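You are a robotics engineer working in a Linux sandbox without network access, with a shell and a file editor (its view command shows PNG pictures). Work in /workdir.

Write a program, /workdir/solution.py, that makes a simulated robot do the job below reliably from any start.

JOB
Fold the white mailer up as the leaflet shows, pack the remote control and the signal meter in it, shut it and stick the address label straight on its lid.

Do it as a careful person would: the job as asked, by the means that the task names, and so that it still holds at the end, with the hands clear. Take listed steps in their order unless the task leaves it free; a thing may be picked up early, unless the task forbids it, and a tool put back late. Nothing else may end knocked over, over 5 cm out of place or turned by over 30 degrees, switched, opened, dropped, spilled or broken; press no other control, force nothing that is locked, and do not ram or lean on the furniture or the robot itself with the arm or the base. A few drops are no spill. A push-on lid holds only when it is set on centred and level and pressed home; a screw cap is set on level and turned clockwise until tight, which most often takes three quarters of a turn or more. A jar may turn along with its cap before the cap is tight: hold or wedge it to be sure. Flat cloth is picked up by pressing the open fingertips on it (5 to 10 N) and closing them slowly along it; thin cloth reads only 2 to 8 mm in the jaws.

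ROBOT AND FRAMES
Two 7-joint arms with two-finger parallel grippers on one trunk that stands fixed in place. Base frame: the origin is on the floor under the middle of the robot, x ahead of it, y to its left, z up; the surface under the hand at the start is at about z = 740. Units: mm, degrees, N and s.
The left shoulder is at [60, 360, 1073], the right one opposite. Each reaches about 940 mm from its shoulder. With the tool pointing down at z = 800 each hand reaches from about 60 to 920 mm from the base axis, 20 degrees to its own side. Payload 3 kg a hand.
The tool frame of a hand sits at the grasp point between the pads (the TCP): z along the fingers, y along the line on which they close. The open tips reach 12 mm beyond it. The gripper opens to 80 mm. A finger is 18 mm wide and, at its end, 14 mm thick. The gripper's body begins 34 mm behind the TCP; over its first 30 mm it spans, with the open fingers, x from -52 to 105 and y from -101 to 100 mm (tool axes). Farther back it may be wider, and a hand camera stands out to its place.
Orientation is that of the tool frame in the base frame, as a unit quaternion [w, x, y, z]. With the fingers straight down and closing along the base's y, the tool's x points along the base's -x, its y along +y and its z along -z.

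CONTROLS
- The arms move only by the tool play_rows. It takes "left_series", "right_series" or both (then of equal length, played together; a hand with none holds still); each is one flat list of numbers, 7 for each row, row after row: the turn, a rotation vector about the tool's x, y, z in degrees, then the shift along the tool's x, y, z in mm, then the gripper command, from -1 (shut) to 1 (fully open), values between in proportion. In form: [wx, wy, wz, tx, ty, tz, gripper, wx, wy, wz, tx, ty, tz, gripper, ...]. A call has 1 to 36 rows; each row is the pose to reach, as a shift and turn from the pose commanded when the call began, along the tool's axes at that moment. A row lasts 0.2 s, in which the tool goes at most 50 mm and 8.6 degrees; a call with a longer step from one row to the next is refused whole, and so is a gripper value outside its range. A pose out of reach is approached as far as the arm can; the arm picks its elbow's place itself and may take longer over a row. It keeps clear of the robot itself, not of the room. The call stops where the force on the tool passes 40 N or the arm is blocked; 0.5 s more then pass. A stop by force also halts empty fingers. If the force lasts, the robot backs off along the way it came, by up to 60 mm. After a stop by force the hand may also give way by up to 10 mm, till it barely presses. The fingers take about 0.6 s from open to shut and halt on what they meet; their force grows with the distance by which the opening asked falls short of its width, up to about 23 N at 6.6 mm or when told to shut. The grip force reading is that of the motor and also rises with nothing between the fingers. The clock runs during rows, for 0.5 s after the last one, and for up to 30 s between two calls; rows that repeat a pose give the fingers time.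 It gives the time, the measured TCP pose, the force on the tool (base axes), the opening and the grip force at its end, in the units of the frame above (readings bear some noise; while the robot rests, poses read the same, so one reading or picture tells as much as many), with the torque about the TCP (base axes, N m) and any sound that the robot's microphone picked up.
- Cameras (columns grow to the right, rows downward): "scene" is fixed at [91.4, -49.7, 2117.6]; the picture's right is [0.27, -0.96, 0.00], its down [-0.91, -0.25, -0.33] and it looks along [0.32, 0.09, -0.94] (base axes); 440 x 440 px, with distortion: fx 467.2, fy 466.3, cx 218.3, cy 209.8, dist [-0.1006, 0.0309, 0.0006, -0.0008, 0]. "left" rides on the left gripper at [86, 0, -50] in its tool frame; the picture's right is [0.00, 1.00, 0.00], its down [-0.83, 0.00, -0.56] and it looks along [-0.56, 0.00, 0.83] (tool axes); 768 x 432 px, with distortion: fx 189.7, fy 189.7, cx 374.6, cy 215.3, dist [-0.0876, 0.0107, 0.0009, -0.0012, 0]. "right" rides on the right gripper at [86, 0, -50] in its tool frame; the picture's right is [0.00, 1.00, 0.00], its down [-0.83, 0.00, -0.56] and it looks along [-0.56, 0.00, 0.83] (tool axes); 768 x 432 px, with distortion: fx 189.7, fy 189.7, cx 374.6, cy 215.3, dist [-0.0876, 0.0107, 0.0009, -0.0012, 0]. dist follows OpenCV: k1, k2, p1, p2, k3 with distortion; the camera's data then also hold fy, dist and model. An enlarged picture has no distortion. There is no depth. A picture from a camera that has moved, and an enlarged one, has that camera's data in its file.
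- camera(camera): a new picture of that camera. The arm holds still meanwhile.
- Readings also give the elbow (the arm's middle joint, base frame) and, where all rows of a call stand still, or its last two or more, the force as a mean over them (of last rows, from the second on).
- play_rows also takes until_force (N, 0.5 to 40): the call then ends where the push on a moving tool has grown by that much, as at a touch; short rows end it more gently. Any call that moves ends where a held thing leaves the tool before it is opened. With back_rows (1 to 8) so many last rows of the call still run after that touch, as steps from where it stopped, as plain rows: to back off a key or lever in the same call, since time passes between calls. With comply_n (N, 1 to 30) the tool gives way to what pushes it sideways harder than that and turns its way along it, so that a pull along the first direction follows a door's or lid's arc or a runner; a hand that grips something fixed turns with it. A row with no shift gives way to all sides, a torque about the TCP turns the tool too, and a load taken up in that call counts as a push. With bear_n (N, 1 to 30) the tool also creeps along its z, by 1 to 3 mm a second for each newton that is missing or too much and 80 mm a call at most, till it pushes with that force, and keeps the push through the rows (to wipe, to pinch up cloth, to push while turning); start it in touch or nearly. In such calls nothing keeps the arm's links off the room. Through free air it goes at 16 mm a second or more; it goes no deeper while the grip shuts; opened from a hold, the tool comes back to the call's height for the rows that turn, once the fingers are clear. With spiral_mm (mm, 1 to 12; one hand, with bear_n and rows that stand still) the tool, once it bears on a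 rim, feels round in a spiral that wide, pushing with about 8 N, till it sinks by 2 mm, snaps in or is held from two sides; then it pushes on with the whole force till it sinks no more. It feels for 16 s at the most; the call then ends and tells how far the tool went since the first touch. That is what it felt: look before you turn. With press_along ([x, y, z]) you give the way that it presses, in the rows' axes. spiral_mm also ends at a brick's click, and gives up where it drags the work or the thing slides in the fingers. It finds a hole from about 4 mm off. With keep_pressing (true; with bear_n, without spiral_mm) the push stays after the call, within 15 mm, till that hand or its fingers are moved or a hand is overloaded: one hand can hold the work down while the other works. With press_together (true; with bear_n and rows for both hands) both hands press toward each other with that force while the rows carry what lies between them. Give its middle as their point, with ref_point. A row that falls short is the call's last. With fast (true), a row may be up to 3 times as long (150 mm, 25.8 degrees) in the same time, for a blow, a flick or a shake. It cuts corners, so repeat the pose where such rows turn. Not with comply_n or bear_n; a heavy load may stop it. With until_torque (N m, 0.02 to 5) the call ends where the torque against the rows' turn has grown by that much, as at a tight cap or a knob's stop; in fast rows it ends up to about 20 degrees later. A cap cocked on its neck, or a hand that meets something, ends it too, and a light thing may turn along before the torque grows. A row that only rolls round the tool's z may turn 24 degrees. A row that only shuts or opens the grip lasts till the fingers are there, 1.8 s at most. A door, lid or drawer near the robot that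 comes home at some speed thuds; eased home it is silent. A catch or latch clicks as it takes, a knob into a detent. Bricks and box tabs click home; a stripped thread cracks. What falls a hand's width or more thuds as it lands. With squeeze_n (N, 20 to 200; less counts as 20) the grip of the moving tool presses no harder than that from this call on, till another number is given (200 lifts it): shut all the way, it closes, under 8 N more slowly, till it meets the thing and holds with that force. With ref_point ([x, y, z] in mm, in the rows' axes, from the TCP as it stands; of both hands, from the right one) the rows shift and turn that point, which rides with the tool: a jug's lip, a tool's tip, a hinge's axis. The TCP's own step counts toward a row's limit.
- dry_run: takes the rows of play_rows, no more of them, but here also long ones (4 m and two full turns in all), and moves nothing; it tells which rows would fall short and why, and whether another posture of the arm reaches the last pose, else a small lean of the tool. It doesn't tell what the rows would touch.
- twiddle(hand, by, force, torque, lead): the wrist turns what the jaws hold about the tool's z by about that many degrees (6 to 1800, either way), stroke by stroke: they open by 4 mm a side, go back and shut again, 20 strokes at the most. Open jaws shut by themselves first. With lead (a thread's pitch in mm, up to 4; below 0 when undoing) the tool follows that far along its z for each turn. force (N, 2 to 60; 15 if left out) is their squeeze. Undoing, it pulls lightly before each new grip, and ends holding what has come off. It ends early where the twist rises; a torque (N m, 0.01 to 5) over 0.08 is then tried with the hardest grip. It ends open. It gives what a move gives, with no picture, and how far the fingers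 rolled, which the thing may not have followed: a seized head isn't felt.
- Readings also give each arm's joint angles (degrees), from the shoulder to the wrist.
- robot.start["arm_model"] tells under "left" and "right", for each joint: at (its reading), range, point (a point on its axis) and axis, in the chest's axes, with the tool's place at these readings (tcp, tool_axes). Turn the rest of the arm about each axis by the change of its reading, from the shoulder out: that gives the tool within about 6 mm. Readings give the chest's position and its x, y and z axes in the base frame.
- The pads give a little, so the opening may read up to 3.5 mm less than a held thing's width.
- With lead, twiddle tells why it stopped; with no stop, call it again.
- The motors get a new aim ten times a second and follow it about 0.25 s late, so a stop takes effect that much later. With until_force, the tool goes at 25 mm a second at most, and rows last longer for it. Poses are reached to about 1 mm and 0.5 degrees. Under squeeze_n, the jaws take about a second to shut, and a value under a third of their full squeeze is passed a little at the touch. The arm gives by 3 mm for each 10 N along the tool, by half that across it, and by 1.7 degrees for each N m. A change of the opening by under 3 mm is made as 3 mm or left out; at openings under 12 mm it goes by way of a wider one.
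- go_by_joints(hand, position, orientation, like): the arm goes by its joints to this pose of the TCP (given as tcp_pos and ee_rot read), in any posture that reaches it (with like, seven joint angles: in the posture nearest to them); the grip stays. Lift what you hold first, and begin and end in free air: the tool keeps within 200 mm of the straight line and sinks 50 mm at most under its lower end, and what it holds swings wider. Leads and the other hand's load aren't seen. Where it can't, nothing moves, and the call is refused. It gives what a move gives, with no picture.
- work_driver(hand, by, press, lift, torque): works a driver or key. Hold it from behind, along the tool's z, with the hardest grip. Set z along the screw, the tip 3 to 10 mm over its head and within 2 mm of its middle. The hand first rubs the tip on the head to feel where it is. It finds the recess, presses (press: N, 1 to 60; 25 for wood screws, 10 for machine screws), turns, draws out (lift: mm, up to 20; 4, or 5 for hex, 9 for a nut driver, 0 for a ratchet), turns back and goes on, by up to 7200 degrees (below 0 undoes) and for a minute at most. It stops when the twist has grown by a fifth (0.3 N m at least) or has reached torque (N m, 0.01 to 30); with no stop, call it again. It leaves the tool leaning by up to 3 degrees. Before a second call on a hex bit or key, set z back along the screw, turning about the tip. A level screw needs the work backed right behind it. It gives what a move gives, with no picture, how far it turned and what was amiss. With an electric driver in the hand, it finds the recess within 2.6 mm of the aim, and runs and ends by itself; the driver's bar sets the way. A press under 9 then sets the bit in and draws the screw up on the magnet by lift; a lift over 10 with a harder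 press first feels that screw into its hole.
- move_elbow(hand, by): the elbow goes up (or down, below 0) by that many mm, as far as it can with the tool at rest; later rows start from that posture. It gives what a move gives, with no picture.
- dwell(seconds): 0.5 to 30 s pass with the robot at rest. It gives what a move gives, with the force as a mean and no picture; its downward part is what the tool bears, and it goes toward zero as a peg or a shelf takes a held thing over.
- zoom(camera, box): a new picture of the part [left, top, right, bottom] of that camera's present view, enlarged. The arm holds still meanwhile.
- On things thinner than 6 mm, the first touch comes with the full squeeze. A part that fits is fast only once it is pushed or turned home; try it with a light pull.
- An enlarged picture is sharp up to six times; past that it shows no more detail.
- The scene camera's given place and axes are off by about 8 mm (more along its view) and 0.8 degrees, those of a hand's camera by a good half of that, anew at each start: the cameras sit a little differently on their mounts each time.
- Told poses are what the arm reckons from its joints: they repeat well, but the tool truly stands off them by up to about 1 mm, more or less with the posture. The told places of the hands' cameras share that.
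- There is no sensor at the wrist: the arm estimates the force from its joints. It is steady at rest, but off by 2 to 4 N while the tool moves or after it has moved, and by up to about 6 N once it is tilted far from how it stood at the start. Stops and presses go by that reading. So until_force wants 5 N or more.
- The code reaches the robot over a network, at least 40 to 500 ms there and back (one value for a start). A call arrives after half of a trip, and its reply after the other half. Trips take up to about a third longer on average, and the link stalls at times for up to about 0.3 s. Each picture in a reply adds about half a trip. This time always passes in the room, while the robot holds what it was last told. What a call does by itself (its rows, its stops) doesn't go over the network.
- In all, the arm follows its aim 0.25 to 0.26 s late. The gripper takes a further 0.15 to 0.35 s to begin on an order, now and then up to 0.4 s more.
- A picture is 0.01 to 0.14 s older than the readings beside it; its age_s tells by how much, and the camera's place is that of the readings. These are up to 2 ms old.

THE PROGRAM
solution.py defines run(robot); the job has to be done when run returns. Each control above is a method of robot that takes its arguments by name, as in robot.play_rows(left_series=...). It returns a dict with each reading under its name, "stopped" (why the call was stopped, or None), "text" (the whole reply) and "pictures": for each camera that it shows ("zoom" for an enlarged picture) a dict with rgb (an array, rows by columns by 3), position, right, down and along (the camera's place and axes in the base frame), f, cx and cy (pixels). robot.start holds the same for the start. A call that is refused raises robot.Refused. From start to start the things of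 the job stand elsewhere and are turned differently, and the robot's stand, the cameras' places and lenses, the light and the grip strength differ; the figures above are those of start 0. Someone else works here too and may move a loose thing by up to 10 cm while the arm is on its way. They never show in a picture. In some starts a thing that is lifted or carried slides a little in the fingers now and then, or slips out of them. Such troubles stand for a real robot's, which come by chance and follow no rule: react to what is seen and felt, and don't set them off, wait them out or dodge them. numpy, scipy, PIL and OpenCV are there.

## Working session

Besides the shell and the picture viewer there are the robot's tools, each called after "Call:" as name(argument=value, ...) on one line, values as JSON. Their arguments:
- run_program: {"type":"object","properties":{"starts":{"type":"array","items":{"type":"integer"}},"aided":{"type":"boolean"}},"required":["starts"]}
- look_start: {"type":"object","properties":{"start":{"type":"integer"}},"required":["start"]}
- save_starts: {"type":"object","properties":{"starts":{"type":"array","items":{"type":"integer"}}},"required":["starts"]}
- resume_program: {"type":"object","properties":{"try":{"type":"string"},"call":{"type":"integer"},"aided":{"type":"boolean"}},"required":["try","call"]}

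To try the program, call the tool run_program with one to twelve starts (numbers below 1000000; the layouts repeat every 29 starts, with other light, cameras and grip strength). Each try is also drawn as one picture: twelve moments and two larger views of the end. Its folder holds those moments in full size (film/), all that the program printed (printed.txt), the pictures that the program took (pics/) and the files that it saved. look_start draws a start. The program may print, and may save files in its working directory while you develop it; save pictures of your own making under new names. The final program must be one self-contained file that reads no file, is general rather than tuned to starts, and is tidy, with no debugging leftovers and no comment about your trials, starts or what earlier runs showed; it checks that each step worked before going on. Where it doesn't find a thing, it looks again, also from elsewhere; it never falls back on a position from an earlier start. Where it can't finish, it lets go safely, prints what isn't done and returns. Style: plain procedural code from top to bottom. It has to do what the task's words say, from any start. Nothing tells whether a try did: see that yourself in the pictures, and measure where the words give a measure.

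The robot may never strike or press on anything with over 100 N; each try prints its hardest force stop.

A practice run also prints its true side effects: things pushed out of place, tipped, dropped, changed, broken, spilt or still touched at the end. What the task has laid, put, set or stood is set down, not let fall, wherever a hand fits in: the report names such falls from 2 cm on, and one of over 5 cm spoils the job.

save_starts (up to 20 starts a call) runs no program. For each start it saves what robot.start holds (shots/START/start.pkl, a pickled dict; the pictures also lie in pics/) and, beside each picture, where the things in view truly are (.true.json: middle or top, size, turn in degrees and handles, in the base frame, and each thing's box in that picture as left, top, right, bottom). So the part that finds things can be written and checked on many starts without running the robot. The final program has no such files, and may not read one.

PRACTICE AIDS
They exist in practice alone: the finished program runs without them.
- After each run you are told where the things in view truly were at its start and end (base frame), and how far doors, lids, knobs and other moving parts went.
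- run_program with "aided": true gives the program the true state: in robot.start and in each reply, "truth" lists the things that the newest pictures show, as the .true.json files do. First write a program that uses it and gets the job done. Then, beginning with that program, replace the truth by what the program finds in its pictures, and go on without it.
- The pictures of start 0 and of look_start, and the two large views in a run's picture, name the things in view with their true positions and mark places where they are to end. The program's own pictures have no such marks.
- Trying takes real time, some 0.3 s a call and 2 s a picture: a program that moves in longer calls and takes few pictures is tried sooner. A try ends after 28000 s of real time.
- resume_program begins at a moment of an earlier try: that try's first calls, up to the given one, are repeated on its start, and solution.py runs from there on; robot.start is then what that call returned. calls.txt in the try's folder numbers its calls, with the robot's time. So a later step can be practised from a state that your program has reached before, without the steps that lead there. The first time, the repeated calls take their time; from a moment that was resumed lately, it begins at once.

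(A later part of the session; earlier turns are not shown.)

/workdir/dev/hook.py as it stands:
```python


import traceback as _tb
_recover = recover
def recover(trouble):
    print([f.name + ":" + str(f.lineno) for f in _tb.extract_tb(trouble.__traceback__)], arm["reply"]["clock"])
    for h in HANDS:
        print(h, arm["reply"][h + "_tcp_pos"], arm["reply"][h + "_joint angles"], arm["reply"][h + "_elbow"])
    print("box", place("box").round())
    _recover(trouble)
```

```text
truly, at the start (base frame, mm): white mailer middle [464.0, 17.0, 741.0], turned -164.0 degrees; remote control middle [457.0, 347.0, 748.0], turned 11.0 degrees; white mailer inside top [465.0, 13.0, 743.0], turned -164.0 degrees; signal meter middle [597.0, 201.0, 748.0], turned -18.0 degrees; address label middle [641.0, -383.0, 815.0], turned -99.0 degrees; white mailer left front ear middle [551.0, 125.0, 741.0], turned to -0.0 degrees (shut 90.0, open 0.0); white mailer tuck flap middle [531.0, -210.0, 741.0], turned to -0.0 degrees (shut 90.0, open 0.0); white mailer left inner wall middle [646.0, 71.0, 741.0], turned to -0.0 degrees (shut 90.0, open 0.0); white mailer lid middle [509.0, -137.0, 741.0], turned to -0.0 degrees (shut 90.0, open 0.0); white mailer left wall top middle [616.0, 62.0, 741.0], turned to -0.0 degrees (shut 90.0, open 0.0); white mailer left lid wing middle [611.0, -107.0, 741.0], turned to 0.0 degrees (shut 90.0, open 0.0); white mailer left outer wall middle [584.0, 52.0, 741.0], turned to -0.0 degrees (shut 90.0, open 0.0); white mailer back wall middle [487.0, -61.0, 741.0], turned to -0.0 degrees (shut 90.0, open 0.0); white mailer right lid wing middle [408.0, -168.0, 741.0], turned to 0.0 degrees (shut 90.0, open 0.0); white mailer front wall middle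 [441.0, 94.0, 741.0], turned to 0.0 degrees (shut 90.0, open 0.0); white mailer left back ear middle [596.0, -27.0, 741.0], turned to 0.0 degrees (shut 90.0, open 0.0)
truly, at the end (base frame, mm): signal meter middle [439.0, 5.0, 767.0], turned -2.0 degrees; address label middle [471.0, 3.0, 800.0], turned 0.0 degrees; white mailer lid middle [448.0, 4.0, 798.0], turned to 91.5 degrees (shut 90.0, open 0.0); white mailer back wall middle [449.0, 54.0, 771.0], turned to 91.1 degrees (shut 90.0, open 0.0); white mailer front wall middle [448.0, -49.0, 771.0], turned to 89.3 degrees (shut 90.0, open 0.0); white mailer right wall top middle [541.0, 2.0, 800.0], turned to 92.8 degrees (shut 90.0, open 0.0); white mailer tuck flap middle [448.0, -46.0, 770.0], turned to 88.1 degrees (shut 90.0, open 0.0); white mailer right lid wing middle [533.0, 3.0, 777.0], turned to 89.8 degrees (shut 90.0, open 0.0); white mailer right inner wall middle [537.0, 2.0, 772.0], turned to 86.5 degrees (shut 90.0, open 0.0); white mailer left wall top middle [356.0, 4.0, 800.0], turned to 93.9 degrees (shut 90.0, open 0.0); white mailer right outer wall middle [544.0, 2.0, 771.0], turned to 89.5 degrees (shut 90.0, open 0.0); white mailer left lid wing middle [364.0, 5.0, 777.0], turned to 89.3 degrees (shut 90.0, open 0.0); white mailer left front ear middle [355.0, -25.0, 770.0], turned to 89.4 degrees (shut 90.0, open 0.0); white mailer left inner wall middle [359.0, 4.0, 771.0], turned to 85.4 degrees (shut 90.0, open 0.0); white mailer left outer wall middle [352.0, 4.0, 771.0], turned to 89.6 degrees (shut 90.0, open 0.0); label feeder middle [681.0, -389.0, 777.0], turned -99.0 degrees
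truly, parts that move: white mailer left front ear turns from 90 (shut) to 0 (open) degrees: -0 at the start, -28.8 to 143.8 on the way, 89.4 at the end; white mailer tuck flap turns from 90 (shut) to 0 (open) degrees: -0 at the start, -0 to 113.4 on the way, 88.1 at the end; white mailer left inner wall turns from 90 (shut) to 0 (open) degrees: -0 at the start, -0 to 110.8 on the way, 85.4 at the end; white mailer lid turns from 90 (shut) to 0 (open) degrees: -0 at the start, -140 to 91.5 on the way, 91.5 at the end; white mailer left wall top turns from 90 (shut) to 0 (open) degrees: -0 at the start, -0.4 to 98.2 on the way, 93.9 at the end; white mailer left lid wing turns from 90 (shut) to 0 (open) degrees: 0 at the start, 0 to 151.2 on the way, 89.3 at the end; white mailer left outer wall turns from 90 (shut) to 0 (open) degrees: -0 at the start, -0.2 to 90.4 on the way, 89.6 at the end; white mailer back wall turns from 90 (shut) to 0 (open) degrees: -0 at the start, -0 to 151.9 on the way, 91.1 at the end
Trouble: a flap slipped off the finger
Trouble: a flap slipped off the finger
The mailer is folded, packed, shut and labelled.

start 267: the program ran to its end; ended at 1325 s after 661 calls; force stops 2, the hardest at 40 N; side effects: none; picture: runs/146_start267/film.png
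truly, at the start (base frame, mm): white mailer middle [563.0, 106.0, 741.0], turned 57.0 degrees; remote control middle [353.0, 369.0, 748.0], turned 37.0 degrees; white mailer inside top [560.0, 108.0, 743.0], turned 57.0 degrees; signal meter middle [561.0, 432.0, 748.0], turned -84.0 degrees; address label middle [608.0, -239.0, 815.0], turned -93.0 degrees; white mailer left inner wall middle [460.0, -54.0, 741.0], turned to 0.0 degrees (shut 90.0, open 0.0); white mailer left wall top middle [477.0, -27.0, 741.0], turned to 0.0 degrees (shut 90.0, open 0.0); white mailer left outer wall middle [495.0, 0.0, 741.0], turned to 0.0 degrees (shut 90.0, open 0.0); white mailer left front ear middle [568.0, -34.0, 741.0], turned to -0.0 degrees (shut 90.0, open 0.0); white mailer right lid wing middle [486.0, 282.0, 741.0], turned to 0.0 degrees (shut 90.0, open 0.0); white mailer left back ear middle [434.0, 53.0, 741.0], turned to 0.0 degrees (shut 90.0, open 0.0); white mailer right back ear middle [559.0, 246.0, 741.0], turned to 0.0 degrees (shut 90.0, open 0.0); white mailer front wall middle [631.0, 62.0, 741.0], turned to -0.0 degrees (shut 90.0, open 0.0); label feeder middle [649.0, -242.0, 777.0], turned -93.0 degrees; white mailer left lid wing middle [371.0, 104.0, 741.0], turned to 0.0 degrees (shut 90.0, open 0.0); white mailer right inner wall middle [667.0, 266.0, 741.0], turned to 0.0 degrees (shut 90.0, open 0.0)
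truly, at the end (base frame, mm): signal meter middle [440.0, 24.0, 767.0], turned 2.0 degrees; address label middle [460.0, 19.0, 800.0], turned 0.0 degrees; white mailer lid middle [437.0, 20.0, 798.0], turned to 91.5 degrees (shut 90.0, open 0.0); white mailer back wall middle [437.0, 71.0, 771.0], turned to 91.1 degrees (shut 90.0, open 0.0); white mailer front wall middle [438.0, -32.0, 771.0], turned to 89.3 degrees (shut 90.0, open 0.0); white mailer right wall top middle [530.0, 20.0, 800.0], turned to 92.7 degrees (shut 90.0, open 0.0); white mailer tuck flap middle [438.0, -29.0, 770.0], turned to 88.1 degrees (shut 90.0, open 0.0); white mailer right lid wing middle [522.0, 21.0, 777.0], turned to 89.4 degrees (shut 90.0, open 0.0); white mailer right inner wall middle [526.0, 20.0, 772.0], turned to 86.6 degrees (shut 90.0, open 0.0); white mailer right outer wall middle [533.0, 20.0, 771.0], turned to 89.5 degrees (shut 90.0, open 0.0); white mailer left wall top middle [345.0, 19.0, 800.0], turned to 93.9 degrees (shut 90.0, open 0.0); white mailer left front ear middle [345.0, -10.0, 770.0], turned to 89.4 degrees (shut 90.0, open 0.0); white mailer left lid wing middle [353.0, 20.0, 777.0], turned to 89.9 degrees (shut 90.0, open 0.0); white mailer left inner wall middle [348.0, 19.0, 771.0], turned to 85.4 degrees (shut 90.0, open 0.0); white mailer left outer wall middle [341.0, 19.0, 771.0], turned to 89.6 degrees (shut 90.0, open 0.0); label feeder middle [649.0, -242.0, 777.0], turned -93.0 degrees
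truly, parts that move: white mailer left inner wall turns from 90 (shut) to 0 (open) degrees: 0 at the start, 0 to 109.8 on the way, 85.4 at the end; white mailer left wall top turns from 90 (shut) to 0 (open) degrees: 0 at the start, -0.4 to 98.3 on the way, 93.9 at the end; white mailer left outer wall turns from 90 (shut) to 0 (open) degrees: 0 at the start, -0.8 to 90.4 on the way, 89.6 at the end; white mailer left front ear turns from 90 (shut) to 0 (open) degrees: -0 at the start, -32.5 to 143.6 on the way, 89.4 at the end; white mailer right lid wing turns from 90 (shut) to 0 (open) degrees: 0 at the start, 0 to 151.4 on the way, 89.4 at the end; white mailer left back ear turns from 90 (shut) to 0 (open) degrees: 0 at the start, -39.6 to 147.6 on the way, 89.5 at the end; white mailer right back ear turns from 90 (shut) to 0 (open) degrees: 0 at the start, -39.6 to 147.7 on the way, 89.5 at the end; white mailer front wall turns from 90 (shut) to 0 (open) degrees: -0 at the start, -0 to 149.7 on the way, 89.3 at the end
Trouble: a flap slipped off the finger
Trouble: a move was stopped: stopped in row 2 (left hand): the force on the tool passed its limit at 40 N (the readings are from after the stop); the commanded pose is now the measured one
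The mailer is folded, packed, shut and labelled.

start 268: the program ran to its end; ended at 1096 s after 568 calls; force stops 0; side effects: none; picture: runs/146_start268/film.png
truly, at the start (base frame, mm): white mailer middle [606.0, 4.0, 741.0], turned 62.0 degrees; remote control middle [725.0, 408.0, 748.0], turned 68.0 degrees; white mailer inside top [603.0, 6.0, 743.0], turned 62.0 degrees; signal meter middle [492.0, 307.0, 748.0], turned 11.0 degrees; address label middle [501.0, -385.0, 815.0], turned -76.0 degrees; white mailer right lid wing middle [513.0, 172.0, 741.0], turned to 0.0 degrees (shut 90.0, open 0.0); label feeder middle [541.0, -375.0, 777.0], turned -76.0 degrees; white mailer right back ear middle [589.0, 143.0, 741.0], turned to 0.0 degrees (shut 90.0, open 0.0); white mailer left inner wall middle [518.0, -165.0, 741.0], turned to -0.0 degrees (shut 90.0, open 0.0); white mailer left front ear middle [623.0, -135.0, 741.0], turned to -0.0 degrees (shut 90.0, open 0.0); white mailer left wall top middle [533.0, -137.0, 741.0], turned to -0.0 degrees (shut 90.0, open 0.0); white mailer left outer wall middle [548.0, -107.0, 741.0], turned to -0.0 degrees (shut 90.0, open 0.0); white mailer right inner wall middle [694.0, 173.0, 741.0], turned to -0.0 degrees (shut 90.0, open 0.0); white mailer lid middle [464.0, 78.0, 741.0], turned to -0.0 degrees (shut 90.0, open 0.0); white mailer tuck flap middle [397.0, 113.0, 741.0], turned to -0.0 degrees (shut 90.0, open 0.0); white mailer right wall top middle [679.0, 144.0, 741.0], turned to -0.0 degrees (shut 90.0, open 0.0)
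truly, at the end (base frame, mm): white mailer middle [470.0, 13.0, 741.0], turned 0.0 degrees; remote control middle [469.0, 17.0, 751.0], turned 180.0 degrees; white mailer inside top [470.0, 17.0, 743.0], turned 0.0 degrees; signal meter middle [468.0, 17.0, 767.0], turned 180.0 degrees; address label middle [493.0, 12.0, 800.0], turned 0.0 degrees; white mailer lid middle [470.0, 14.0, 798.0], turned to 91.5 degrees (shut 90.0, open 0.0); white mailer back wall middle [470.0, 64.0, 771.0], turned to 91.1 degrees (shut 90.0, open 0.0); white mailer right wall top middle [563.0, 13.0, 800.0], turned to 92.0 degrees (shut 90.0, open 0.0); white mailer front wall middle [470.0, -39.0, 771.0], turned to 89.3 degrees (shut 90.0, open 0.0); white mailer tuck flap middle [470.0, -36.0, 770.0], turned to 88.1 degrees (shut 90.0, open 0.0); white mailer right front ear middle [563.0, -16.0, 770.0], turned to 89.4 degrees (shut 90.0, open 0.0); white mailer right lid wing middle [555.0, 14.0, 777.0], turned to 89.3 degrees (shut 90.0, open 0.0); white mailer right inner wall middle [559.0, 13.0, 772.0], turned to 87.3 degrees (shut 90.0, open 0.0); white mailer left wall top middle [377.0, 13.0, 800.0], turned to 93.9 degrees (shut 90.0, open 0.0); white mailer right outer wall middle [566.0, 13.0, 771.0], turned to 89.5 degrees (shut 90.0, open 0.0); white mailer left front ear middle [377.0, -16.0, 770.0], turned to 89.4 degrees (shut 90.0, open 0.0)
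truly, parts that move: white mailer right lid wing turns from 90 (shut) to 0 (open) degrees: 0 at the start, -0.1 to 151.3 on the way, 89.3 at the end; white mailer right back ear turns from 90 (shut) to 0 (open) degrees: 0 at the start, -43.7 to 148.4 on the way, 89.5 at the end; white mailer left inner wall turns from 90 (shut) to 0 (open) degrees: -0 at the start, -0 to 106.9 on the way, 85.4 at the end; white mailer left front ear turns from 90 (shut) to 0 (open) degrees: -0 at the start, -31.3 to 143.7 on the way, 89.4 at the end; white mailer left wall top turns from 90 (shut) to 0 (open) degrees: -0 at the start, -0.4 to 98.7 on the way, 93.9 at the end; white mailer left outer wall turns from 90 (shut) to 0 (open) degrees: -0 at the start, -0.3 to 90.4 on the way, 89.6 at the end; white mailer right inner wall turns from 90 (shut) to 0 (open) degrees: -0 at the start, -0 to 113 on the way, 87.3 at the end; white mailer lid turns from 90 (shut) to 0 (open) degrees: -0 at the start, -140 to 91.5 on the way, 91.5 at the end
The mailer is folded, packed, shut and labelled.

start 269: the program ran to its end; ended at 1354 s after 626 calls; force stops 1, the hardest at 40 N; side effects: none; picture: runs/146_start269/film.png
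truly, at the start (base frame, mm): white mailer middle [366.0, -142.0, 741.0], turned -89.0 degrees; remote control middle [603.0, 197.0, 748.0], turned 171.0 degrees; white mailer inside top [370.0, -142.0, 743.0], turned -89.0 degrees; signal meter middle [340.0, 211.0, 748.0], turned -119.0 degrees; address label middle [622.0, -359.0, 815.0], turned -86.0 degrees; label feeder middle [663.0, -356.0, 777.0], turned -86.0 degrees; leaflet middle [824.0, -17.0, 873.0], turned -90.0 degrees; white mailer right lid wing middle [528.0, -245.0, 741.0], turned to 0.0 degrees (shut 90.0, open 0.0); white mailer right back ear middle [447.0, -255.0, 741.0], turned to 0.0 degrees (shut 90.0, open 0.0); white mailer tuck flap middle [602.0, -137.0, 741.0], turned to -0.0 degrees (shut 90.0, open 0.0); white mailer left lid wing middle [524.0, -33.0, 741.0], turned to 0.0 degrees (shut 90.0, open 0.0); white mailer lid middle [526.0, -139.0, 741.0], turned to -0.0 degrees (shut 90.0, open 0.0); white mailer back wall middle [447.0, -140.0, 741.0], turned to -0.0 degrees (shut 90.0, open 0.0); white mailer right wall top middle [369.0, -300.0, 741.0], turned to -0.0 degrees (shut 90.0, open 0.0); white mailer right inner wall middle [369.0, -332.0, 741.0], turned to -0.0 degrees (shut 90.0, open 0.0); white mailer right outer wall middle [368.0, -267.0, 741.0], turned to -0.0 degrees (shut 90.0, open 0.0)
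truly, at the end (base frame, mm): white mailer inside top [448.0, 2.0, 743.0], turned -1.0 degrees; signal meter middle [440.0, 4.0, 767.0], turned 0.0 degrees; address label middle [472.0, -3.0, 800.0], turned 0.0 degrees; white mailer lid middle [448.0, -2.0, 798.0], turned to 91.5 degrees (shut 90.0, open 0.0); white mailer back wall middle [449.0, 49.0, 771.0], turned to 91.1 degrees (shut 90.0, open 0.0); white mailer right wall top middle [541.0, -3.0, 800.0], turned to 91.3 degrees (shut 90.0, open 0.0); white mailer front wall middle [448.0, -54.0, 771.0], turned to 89.3 degrees (shut 90.0, open 0.0); white mailer tuck flap middle [448.0, -51.0, 770.0], turned to 88.1 degrees (shut 90.0, open 0.0); white mailer right lid wing middle [533.0, -2.0, 777.0], turned to 90.1 degrees (shut 90.0, open 0.0); white mailer right inner wall middle [537.0, -3.0, 772.0], turned to 88.0 degrees (shut 90.0, open 0.0); white mailer left wall top middle [355.0, -1.0, 800.0], turned to 93.9 degrees (shut 90.0, open 0.0); white mailer right outer wall middle [544.0, -3.0, 771.0], turned to 89.5 degrees (shut 90.0, open 0.0); white mailer left lid wing middle [364.0, 0.0, 777.0], turned to 90.8 degrees (shut 90.0, open 0.0); white mailer left front ear middle [355.0, -30.0, 770.0], turned to 89.4 degrees (shut 90.0, open 0.0); white mailer left inner wall middle [359.0, -1.0, 771.0], turned to 85.4 degrees (shut 90.0, open 0.0); white mailer left outer wall middle [352.0, -1.0, 771.0], turned to 89.6 degrees (shut 90.0, open 0.0)
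truly, parts that move: white mailer right lid wing turns from 90 (shut) to 0 (open) degrees: 0 at the start, 0 to 152.5 on the way, 90.1 at the end; white mailer right back ear turns from 90 (shut) to 0 (open) degrees: 0 at the start, -47.6 to 142.2 on the way, 89.5 at the end; white mailer tuck flap turns from 90 (shut) to 0 (open) degrees: -0 at the start, -0 to 114.2 on the way, 88.1 at the end; white mailer left lid wing turns from 90 (shut) to 0 (open) degrees: 0 at the start, 0 to 153.3 on the way, 90.8 at the end; white mailer lid turns from 90 (shut) to 0 (open) degrees: -0 at the start, -140 to 91.5 on the way, 91.5 at the end; white mailer back wall turns from 90 (shut) to 0 (open) degrees: -0 at the start, -0 to 151.8 on the way, 91.1 at the end; white mailer right wall top turns from 90 (shut) to 0 (open) degrees: -0 at the start, -0.4 to 91.6 on the way, 91.3 at the end; white mailer right inner wall turns from 90 (shut) to 0 (open) degrees: -0 at the start, -0 to 122 on the way, 88 at the end
Trouble: a move was stopped: stopped in row 20 (right hand): the force on the tool passed its limit at 40 N (the readings are from after the stop); the commanded pose is now the measured one
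The mailer is folded, packed, shut and labelled.

start 270: the program ran to its end; ended at 1067 s after 537 calls; force stops 0; side effects: none; picture: runs/146_start270/film.png
truly, at the start (base frame, mm): white mailer middle [466.0, 72.0, 741.0], turned -150.0 degrees; remote control middle [390.0, 383.0, 748.0], turned -140.0 degrees; white mailer inside top [468.0, 69.0, 743.0], turned -150.0 degrees; signal meter middle [709.0, 356.0, 748.0], turned -154.0 degrees; address label middle [585.0, -319.0, 815.0], turned -55.0 degrees; white mailer left front ear middle [527.0, 198.0, 741.0], turned to -0.0 degrees (shut 90.0, open 0.0); white mailer left inner wall middle [632.0, 167.0, 741.0], turned to -0.0 degrees (shut 90.0, open 0.0); white mailer left wall top middle [604.0, 151.0, 741.0], turned to -0.0 degrees (shut 90.0, open 0.0); white mailer left outer wall middle [575.0, 135.0, 741.0], turned to -0.0 degrees (shut 90.0, open 0.0); white mailer tuck flap middle [584.0, -133.0, 741.0], turned to -0.0 degrees (shut 90.0, open 0.0); white mailer front wall middle [426.0, 142.0, 741.0], turned to 0.0 degrees (shut 90.0, open 0.0); label feeder middle [619.0, -295.0, 777.0], turned -55.0 degrees; leaflet middle [844.0, -26.0, 873.0], turned -98.0 degrees; white mailer lid middle [546.0, -67.0, 741.0], turned to -0.0 degrees (shut 90.0, open 0.0); white mailer left lid wing middle [638.0, -15.0, 741.0], turned to 0.0 degrees (shut 90.0, open 0.0); white mailer right lid wing middle [454.0, -120.0, 741.0], turned to 0.0 degrees (shut 90.0, open 0.0)
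truly, at the end (base frame, mm): signal meter middle [444.0, 31.0, 767.0], turned 0.0 degrees; address label middle [468.0, 27.0, 800.0], turned 0.0 degrees; white mailer lid middle [445.0, 28.0, 798.0], turned to 91.5 degrees (shut 90.0, open 0.0); white mailer back wall middle [446.0, 78.0, 771.0], turned to 91.1 degrees (shut 90.0, open 0.0); white mailer right wall top middle [538.0, 27.0, 800.0], turned to 92.0 degrees (shut 90.0, open 0.0); white mailer front wall middle [445.0, -25.0, 771.0], turned to 89.3 degrees (shut 90.0, open 0.0); white mailer tuck flap middle [445.0, -22.0, 770.0], turned to 88.1 degrees (shut 90.0, open 0.0); white mailer right lid wing middle [530.0, 28.0, 777.0], turned to 89.5 degrees (shut 90.0, open 0.0); white mailer right inner wall middle [534.0, 27.0, 772.0], turned to 87.3 degrees (shut 90.0, open 0.0); white mailer left wall top middle [353.0, 28.0, 800.0], turned to 93.7 degrees (shut 90.0, open 0.0); white mailer right outer wall middle [541.0, 27.0, 771.0], turned to 89.5 degrees (shut 90.0, open 0.0); white mailer left front ear middle [353.0, -2.0, 770.0], turned to 89.4 degrees (shut 90.0, open 0.0); white mailer left lid wing middle [361.0, 29.0, 777.0], turned to 90.0 degrees (shut 90.0, open 0.0); white mailer left inner wall middle [357.0, 28.0, 771.0], turned to 85.6 degrees (shut 90.0, open 0.0); white mailer left outer wall middle [349.0, 28.0, 771.0], turned to 89.5 degrees (shut 90.0, open 0.0); label feeder middle [619.0, -295.0, 777.0], turned -55.0 degrees
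truly, parts that move: white mailer left front ear turns from 90 (shut) to 0 (open) degrees: -0 at the start, -29.6 to 144.7 on the way, 89.4 at the end; white mailer left inner wall turns from 90 (shut) to 0 (open) degrees: -0 at the start, -0 to 109.5 on the way, 85.6 at the end; white mailer left wall top turns from 90 (shut) to 0 (open) degrees: -0 at the start, -0.4 to 98.2 on the way, 93.7 at the end; white mailer left outer wall turns from 90 (shut) to 0 (open) degrees: -0 at the start, -0.9 to 90.4 on the way, 89.5 at the end; white mailer tuck flap turns from 90 (shut) to 0 (open) degrees: -0 at the start, -0 to 113.2 on the way, 88.1 at the end; white mailer front wall turns from 90 (shut) to 0 (open) degrees: 0 at the start, 0 to 149 on the way, 89.3 at the end; white mailer lid turns from 90 (shut) to 0 (open) degrees: -0 at the start, -140 to 91.5 on the way, 91.5 at the end; white mailer left lid wing turns from 90 (shut) to 0 (open) degrees: 0 at the start, 0 to 153.1 on the way, 90 at the end
The mailer is folded, packed, shut and labelled.
```

```bash
cd /workdir && python dev/endchk.py 146; cat dev/endchk.py | head -40; grep -v -E "s (play_rows|go_by_joints|zoom|camera|dwell)$" runs/146_start26[1-9]/calls.txt | head -30; cat runs/146_start261/printed.txt
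```

```text
import sys,glob,cv2,numpy as np,json
run=sys.argv[1]; rows=[]
for d in sorted(glob.glob(f'/workdir/runs/{run}_start*')):
    fs=sorted(glob.glob(d+'/pics/*zoom.png'),key=lambda f:int(f.split('/')[-1].split('_')[0]))
    best=[]
    for i,f in enumerate(fs):
        im=cv2.imread(f); h=cv2.cvtColor(im,cv2.COLOR_BGR2HSV)
        y=((h[...,0]>18)&(h[...,0]<38)&(h[...,1]>150)&(h[...,2]>60)).astype(np.uint8)
        y=cv2.morphologyEx(y,cv2.MORPH_OPEN,np.ones((3,3)))
        if y.mean()<0.002: continue
        ring=cv2.dilate(y,np.ones((121,121)))-cv2.dilate(y,np.ones((41,41)))
        w=((h[...,1]<70)&(h[...,2]>60))[ring>0].mean()
        if w>0.5 and i>len(fs)/2: best.append(i)
    k=best[0] if best else len(fs)-12
    pick=[fs[k],fs[k+1],fs[-1],sorted(glob.glob(d+'/film/*'))[-1]]
    row=[]
    for f in pick:
        im=cv2.imread(f); H,W=im.shape[:2]; s=min(H,W); im=im[(H-s)//2:(H+s)//2,(W-s)//2:(W+s)//2]
        im=cv2.resize(im,(230,230),interpolation=cv2.INTER_AREA)
        cv2.putText(im,d.split('start')[-1]+' '+f.split('/')[-1][:8],(3,14),0,0.45,(0,255,255),1); row.append(im)
    rows.append(np.hstack(row))
if len(rows)%2: rows.append(rows[0]*0)
cv2.imwrite(f'/tmp/end_{run}.png',np.vstack([np.hstack(rows[i:i+2]) for i in range(0,len(rows),2)]))
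Trouble: a move was stopped: stopped in row 1 (left hand): the force on the tool passed its limit at 40 N (the readings are from after the stop); the commanded pose is now the measured one
Trouble: the meter slipped out of the fingers
The mailer is folded, packed, shut and labelled.
```

View /tmp/end_146.png

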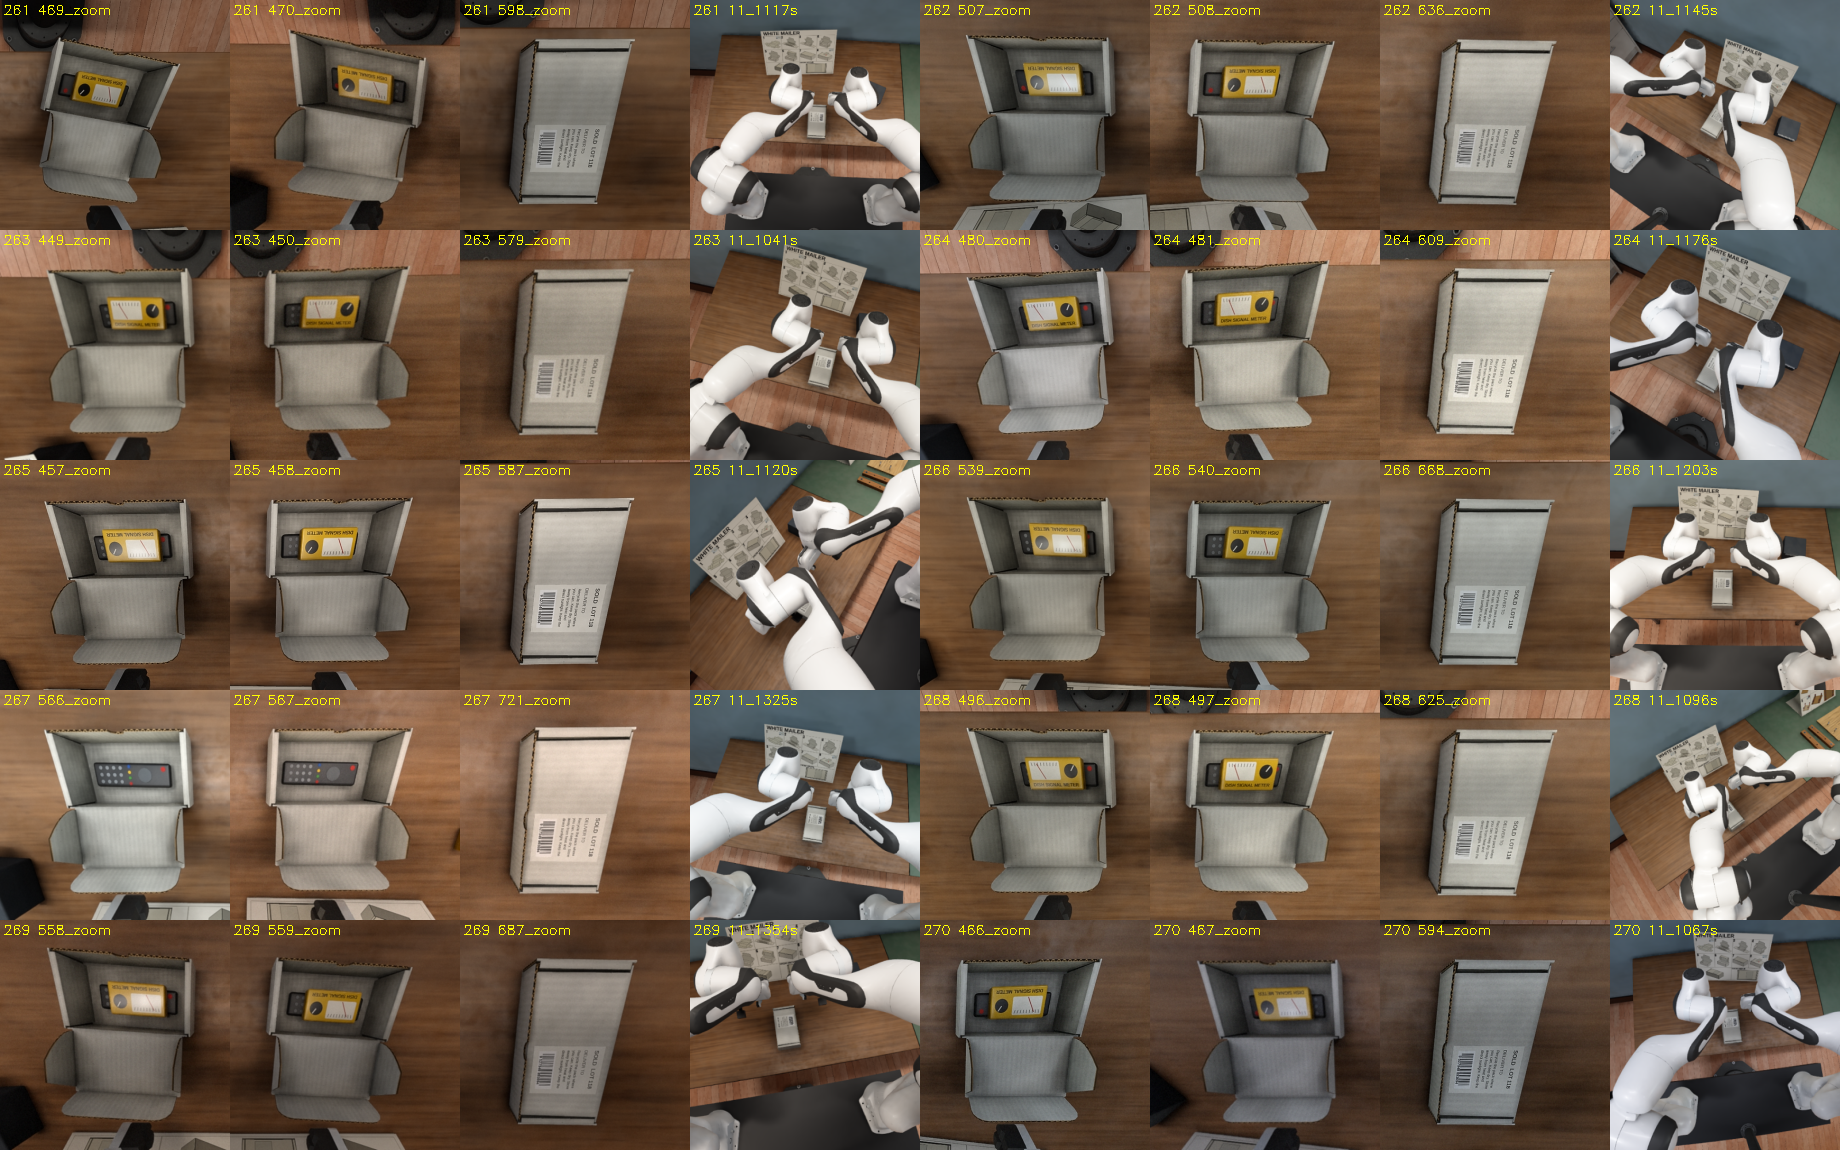

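```bash
cd /workdir && cat dev/hook.py dev/monitor.py >> solution.py && sed -n 135,330p src/e_fold.py
```

```text
        raise Trouble("a flap slipped off the finger")
    move({hand: [edge(hand, length + 6, 1), *[finger(length + 6, table[hand] + z) for z in (0.6 * length, 8, 2)]]
          for hand, finger in fingers.items()}, mm=12)


def sweep_over(fingers, length, angle, radius, seconds=6):
    """Take raised flaps up, fold them far over and keep them there, so that they spring back to upright."""
    def through(*spots):
        return {hand: [finger(*spot) for spot in spots] for hand, finger in fingers.items()}

    path = []
    for now in np.interp(np.linspace(0, 1, 29), (0, 0.6, 1), (12, 90, angle)):
        distance, z = on_flap(now, radius, -1.5)
        if now <= 90:
            distance, z = on_flap(now, length - 3, -1.5) - (0, np.interp(now, (45, 90), (8, length - 3 - radius)))
        path.append((distance, max(z, 2.8), np.clip((now - 40) * 1.2, 0, 80)))
    move(through(*path[:-2]), mm=7)
    edge_on(through(*np.linspace(path[-3], path[-1], 5)[1:]), 15)
    wait(seconds)
    move(through(*path[-3:-13:-2], (28, radius, 80), (28, 90, 80)), mm=20)


def raise_front_wall():
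    hand = "left" if world["box", "y"] < 0 else "right"
    other, sign = OTHER[hand], SIDE[hand]
    finger, holder = flap_finger(sign * 24, -51.5, -90, mirrored(hand, 0), 22), leaning(mirrored(other, 0), 22)
    bring_hands({hand: at(sign * 45, -130, 160, leaning(mirrored(hand, 0), 22)),
                 other: at(-sign * 60, 30, 160, holder, 80)}, (hand, ELBOW_OUT), (other, ELBOW_OUT))
    hold_down(other, -sign * 24, 30, holder, (0, 5))
    pry_up({hand: finger}, 59, {hand: world["front"]})
    lift_off(other)
    hold_down(other, -sign * 24, 125, holder, (0, 5))
    sweep_over({hand: finger}, 59, 159, 44)
    lift_off(other)


def crease_tuck():
    hand = "left" if world["box", "y"] > LEFT_FROM else "right"
    other, sign = OTHER[hand], SIDE[hand]
    finger, holder = flap_finger(sign * 24, 210.1, 90, mirrored(hand, 0), 22), leaning(mirrored(other, 0), 22)
    bring_hands({hand: at(sign * 60, 270, 160, leaning(mirrored(hand, 0), 22)),
                 other: at(-sign * 60, 90, 160, holder, 80)}, (other, ELBOW_OUT))
    hold_down(other, -sign * 24, 90, holder, (0, -5))
    pry_up({hand: finger}, 52.4, {hand: world["tuck"]}, 0.7)
    sweep_over({hand: finger}, 52.4, 115, 38)
    lift_off(other)


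def crease_wings():
    """Both wings at once, so that the two pushes balance."""
    fingers = {hand: flap_finger(SIDE[hand] * 84.5, 170, mirrored(hand, 0), 270) for hand in HANDS}
    bring_hands({hand: finger(80, 160) for hand, finger in fingers.items()})
    pry_up(fingers, 48.5, {hand: world[hand + " wing"] for hand in HANDS})
    sweep_over(fingers, 48.5, 152, 27)


# ---------------------------------------------------------------- standing the walls up

def wing_grip(hand, wall, lid, opening=0, above=4):
    """Fingers astride the wing on a hand's side, with the back wall and the lid at these angles to the table."""
    spot = (51.5, 1.5) + 59 * unit(wall) + 26 * unit(lid) + above * unit(lid + 90)
    outward = turn((-SIDE[hand], 0, 0), np.interp(wall, (90, 140), (0, 12)))
    return at(SIDE[hand] * 84.5, *spot, leaning(270, lid) @ outward, opening)


def raise_back_wall():
    """Carry the lid forward by a wing, keeping it about level, so that the back wall folds over the floor."""
    hand = "left" if world["box", "y"] > LEFT_FROM else "right"
    other, sign = OTHER[hand], SIDE[hand]
    holder, wall, lid = leaning(270, 24), world["back"], world["back"] + world["lid"]
    bring_hands({other: lowest_at(-sign * 150, -10, 150, leaning(270, 10), 80),
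                 hand: wing_grip(hand, wall, lid, 36, 160)}, (other, ELBOW_IN), (hand, ELBOW_HALF_OUT))
    go(other, lowest_at(-sign * 150, -22, 40, holder, 80))
    hold_down(other, -sign * 48, -22, holder, (0, -4), newtons=27)
    go(hand, wing_grip(hand, wall, lid, 36, 60))
    go(hand, wing_grip(hand, wall, lid, 36), mm=14)
    pinch_card(hand)
    world.update({"floor": 0.0, "back": 60.0, "lid": -65.0, "left back ear": -21.0, "right back ear": -21.0})
    lead_card(hand, [wing_grip(hand, now, np.interp(now, (0, 30, 70, 147), (0, 14, 8, 10)))
                     for now in np.linspace(wall + 5, 147, 32)], 10)
    edge_on({hand: [wing_grip(hand, now, 10) for now in (150, 153, 156, 159)]}, 15)
    wait(6)
    go(hand, *[wing_grip(hand, now, 10) for now in range(140, 89, -10)], mm=12)
    go(hand, *[wing_grip(hand, 90, 10, 30)] * 3, wing_grip(hand, 90, 10, 30, 80),
       at(sign * 140, 90, 180, tool(270), 30))
    lift_off(other, 30)
    go(other, lowest_at(-sign * 48, -26, 130, holder, 80))


def fold_ears(hand):
    """Swing the two ears on a hand's side far in, while the other hand pins the opposite side down."""
    other, sign = OTHER[hand], SIDE[hand]

    def ear(end, angle, opening=0, z=31):
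        wall = world[end] - 90
        axes = leaning(mirrored(hand, -angle), 12) if end == "back" else tool(mirrored(hand, 180 + angle))
        u, v = (92.3, 51.5) + 38 * unit(-angle) - (0, 15 * np.sin(np.radians(wall)))
        return at(sign * u, v if end == "back" else -v, z, axes, opening, (0, 0, 12))

    holder = tool(mirrored(other, 0))
    bring_hands({other: at(-sign * 200, 0, 150, holder, 64), hand: ear("back", 90, 80, 150)}, (other, ELBOW_HALF_OUT))
    hold_down(other, -sign * 180, 0, holder, opening=64, newtons=28)
    for end, least in (("back", 5), ("front", 12)):
        name = f"{hand} {end} ear"
        if world[name] > 65:
            continue
        start = max(least, world[name])
        go(hand, ear(end, 90, 80, 110), ear(end, start, 80, 110), ear(end, start, 80, 70))
        go(hand, ear(end, start, 80), mm=14)
        pinch_card(hand)
        lead_card(hand, [ear(end, angle) for angle in np.linspace(start, 148, 20)], 12)
        edge_on({hand: [ear(end, angle) for angle in (152, 156, 160)]}, 12)
        wait(8)
        go(hand, *[ear(end, angle) for angle in np.linspace(146, 90, 8)], *[ear(end, 90, 30)] * 3,
           ear(end, 90, 30, 110), mm=20)
    lift_off(other)


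def side_finger(hand, u, z, opening=0, v=-30, tilt=0, trailing=False):
    """The pose that puts the outer corner of the finger nearer to the mailer's middle, or of the other, at a point."""
    across = SIDE[hand] * (1 if trailing else -1) * np.sign(along_box(tool(270)[:, 1])[0]) * (opening / 2 + 13)
    return at(SIDE[hand] * u, v, z, tool(270, tilt, mirrored(hand, 180)), opening, (0, across, 12))


def note_side(hand, *angles):
    world.update(zip(SIDE_PANELS[hand], map(float, angles)))


def curl_side(hand):
    """Take a flat side up by its edge, stand its outer wall against the ears and lay its inner wall over them."""
    def finger(*spot, **more):
        return side_finger(hand, *spot, **more)

    def hem(distance, z):
        return finger(160 + distance, z)

    pry_up({hand: hem}, 57, {hand: sum(world[panel] for panel in SIDE_PANELS[hand])})
    go(hand, finger(214, 2.8), finger(210, 16), finger(204, 32, 12), finger(184, 61, 12), finger(160, 81, 12), mm=6)
    note_side(hand, 50, 10, 22)
    arc = [(95.8, 1.5) + 100.3 * unit(angle + 22.5) for angle in range(35, 93, 3)]
    go(hand, *[finger(*spot, 12) for spot in arc], *[finger(*arc[-1], 12, tilt=tilt) for tilt in range(0, 36, 5)])
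    over = []
    for angle in np.linspace(142, 215, 18):
        sink = np.clip((angle - 142) / 15, 0, 1) * np.array([1.5 * unit(angle)[1], 2.5])
        spot = (95.4, 60.5) + 14.8 * unit(angle - 22) - sink
        over.append(finger(*spot, 12, tilt=max(0, 195 - angle), trailing=True))
    go(hand, *over, finger(44, 70, 12), mm=4, degrees=5)


def roll_side(hand):
    """Roll a side wall over the ears and lock it, while the other hand holds the front wall."""
    def astride(u, z, opening, v, tilt, lean):
        return side_finger(hand, *laid((u - 95.8, z - 1.5), (95.8, 1.5, -lean)), opening, v, tilt + lean)

    other, (outer, top, inner) = OTHER[hand], (world[panel] for panel in SIDE_PANELS[hand])
    curled = outer > 30 and top + inner > 52
    lean = np.clip(86 - outer, 24, 38) if curled else 26
    above = astride(52, 150, 70, -30, 0, lean) if curled else side_finger(hand, 226, 160)
    bring_hands({other: wall_grip(other, 125, 36), hand: above}, (other, ELBOW_OUT))
    go(other, wall_grip(other, 75, 36))
    go(other, wall_grip(other, 38, 36), mm=13)
    pinch_card(other)
    if curled:
        go(hand, astride(52, 100, 70, -30, 0, lean), astride(44, 70, 70, -30, 0, lean), mm=8)
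    else:
        curl_side(hand)
        go(hand, *[astride(44, 70, 12, -30, 0, now) for now in np.linspace(0, lean, 7)],
           *[astride(44, 70, 70, -30, 0, lean)] * 3)
    note_side(hand, 52, 42, 54)
    spots = [(44, 70, 70, -30, 0, lean), (47, 61, 62, -24, 7, lean), (50, 60, 36, -16, 10, 0), (54, 43, 31.5, -7, 4, 0),
             (63, 31, 22.5, 0, 0, 0), (72, 31, 13, 0, 0, 0)]
    for stretch in zip(spots, spots[1:]):
        persist(hand, *[astride(*spot) for spot in np.linspace(*stretch, 8)[1:]], mm=4)
    seat_tab(hand)
    go(other, *[shifted(other, opening=30)] * 3, shifted(other, (0, 0, 82), 30))


def seat_tab(hand):
    """Guide the inner wall down between the fingers and press it with the palm, till its tab clicks into the floor."""
    def astride(z, opening, u, tilt=0):
        return at(SIDE[hand] * u, 0, z, tool(270, tilt, mirrored(hand, 0)), opening)

    go(hand, *[astride(31, 28, 86)] * 3, astride(22.5, 28, 86), mm=4)
    clicks = arm["clicks"]
    for play in (0.2, -0.2, 0.5, -0.6):
        go(hand, *[astride(22.5, 2 * (99 - u), u) for u in (87.5, 89, 90.5, 92)], *[astride(22.5, 0, 92.3)] * 4)
        thickness, middle = width(hand), abs(tip(hand)[0])
        if not 7.5 < thickness < 12:
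            raise Trouble("the side wall did not roll over the ears")
        for gap in thickness + play - 0.35 * np.arange(4):
            go(hand, *[astride(20.5, 15, middle)] * 3)
            free, z = force(hand)[2], 12
            if jaws(hand, gap) < thickness + 0.6:
                break
        persist(hand, *[astride(z, gap, middle)] * 3, mm=1.2, slack=30)
        z -= np.clip((25 - force(hand)[2] + free) / 2.8, 0, 4.5)
```

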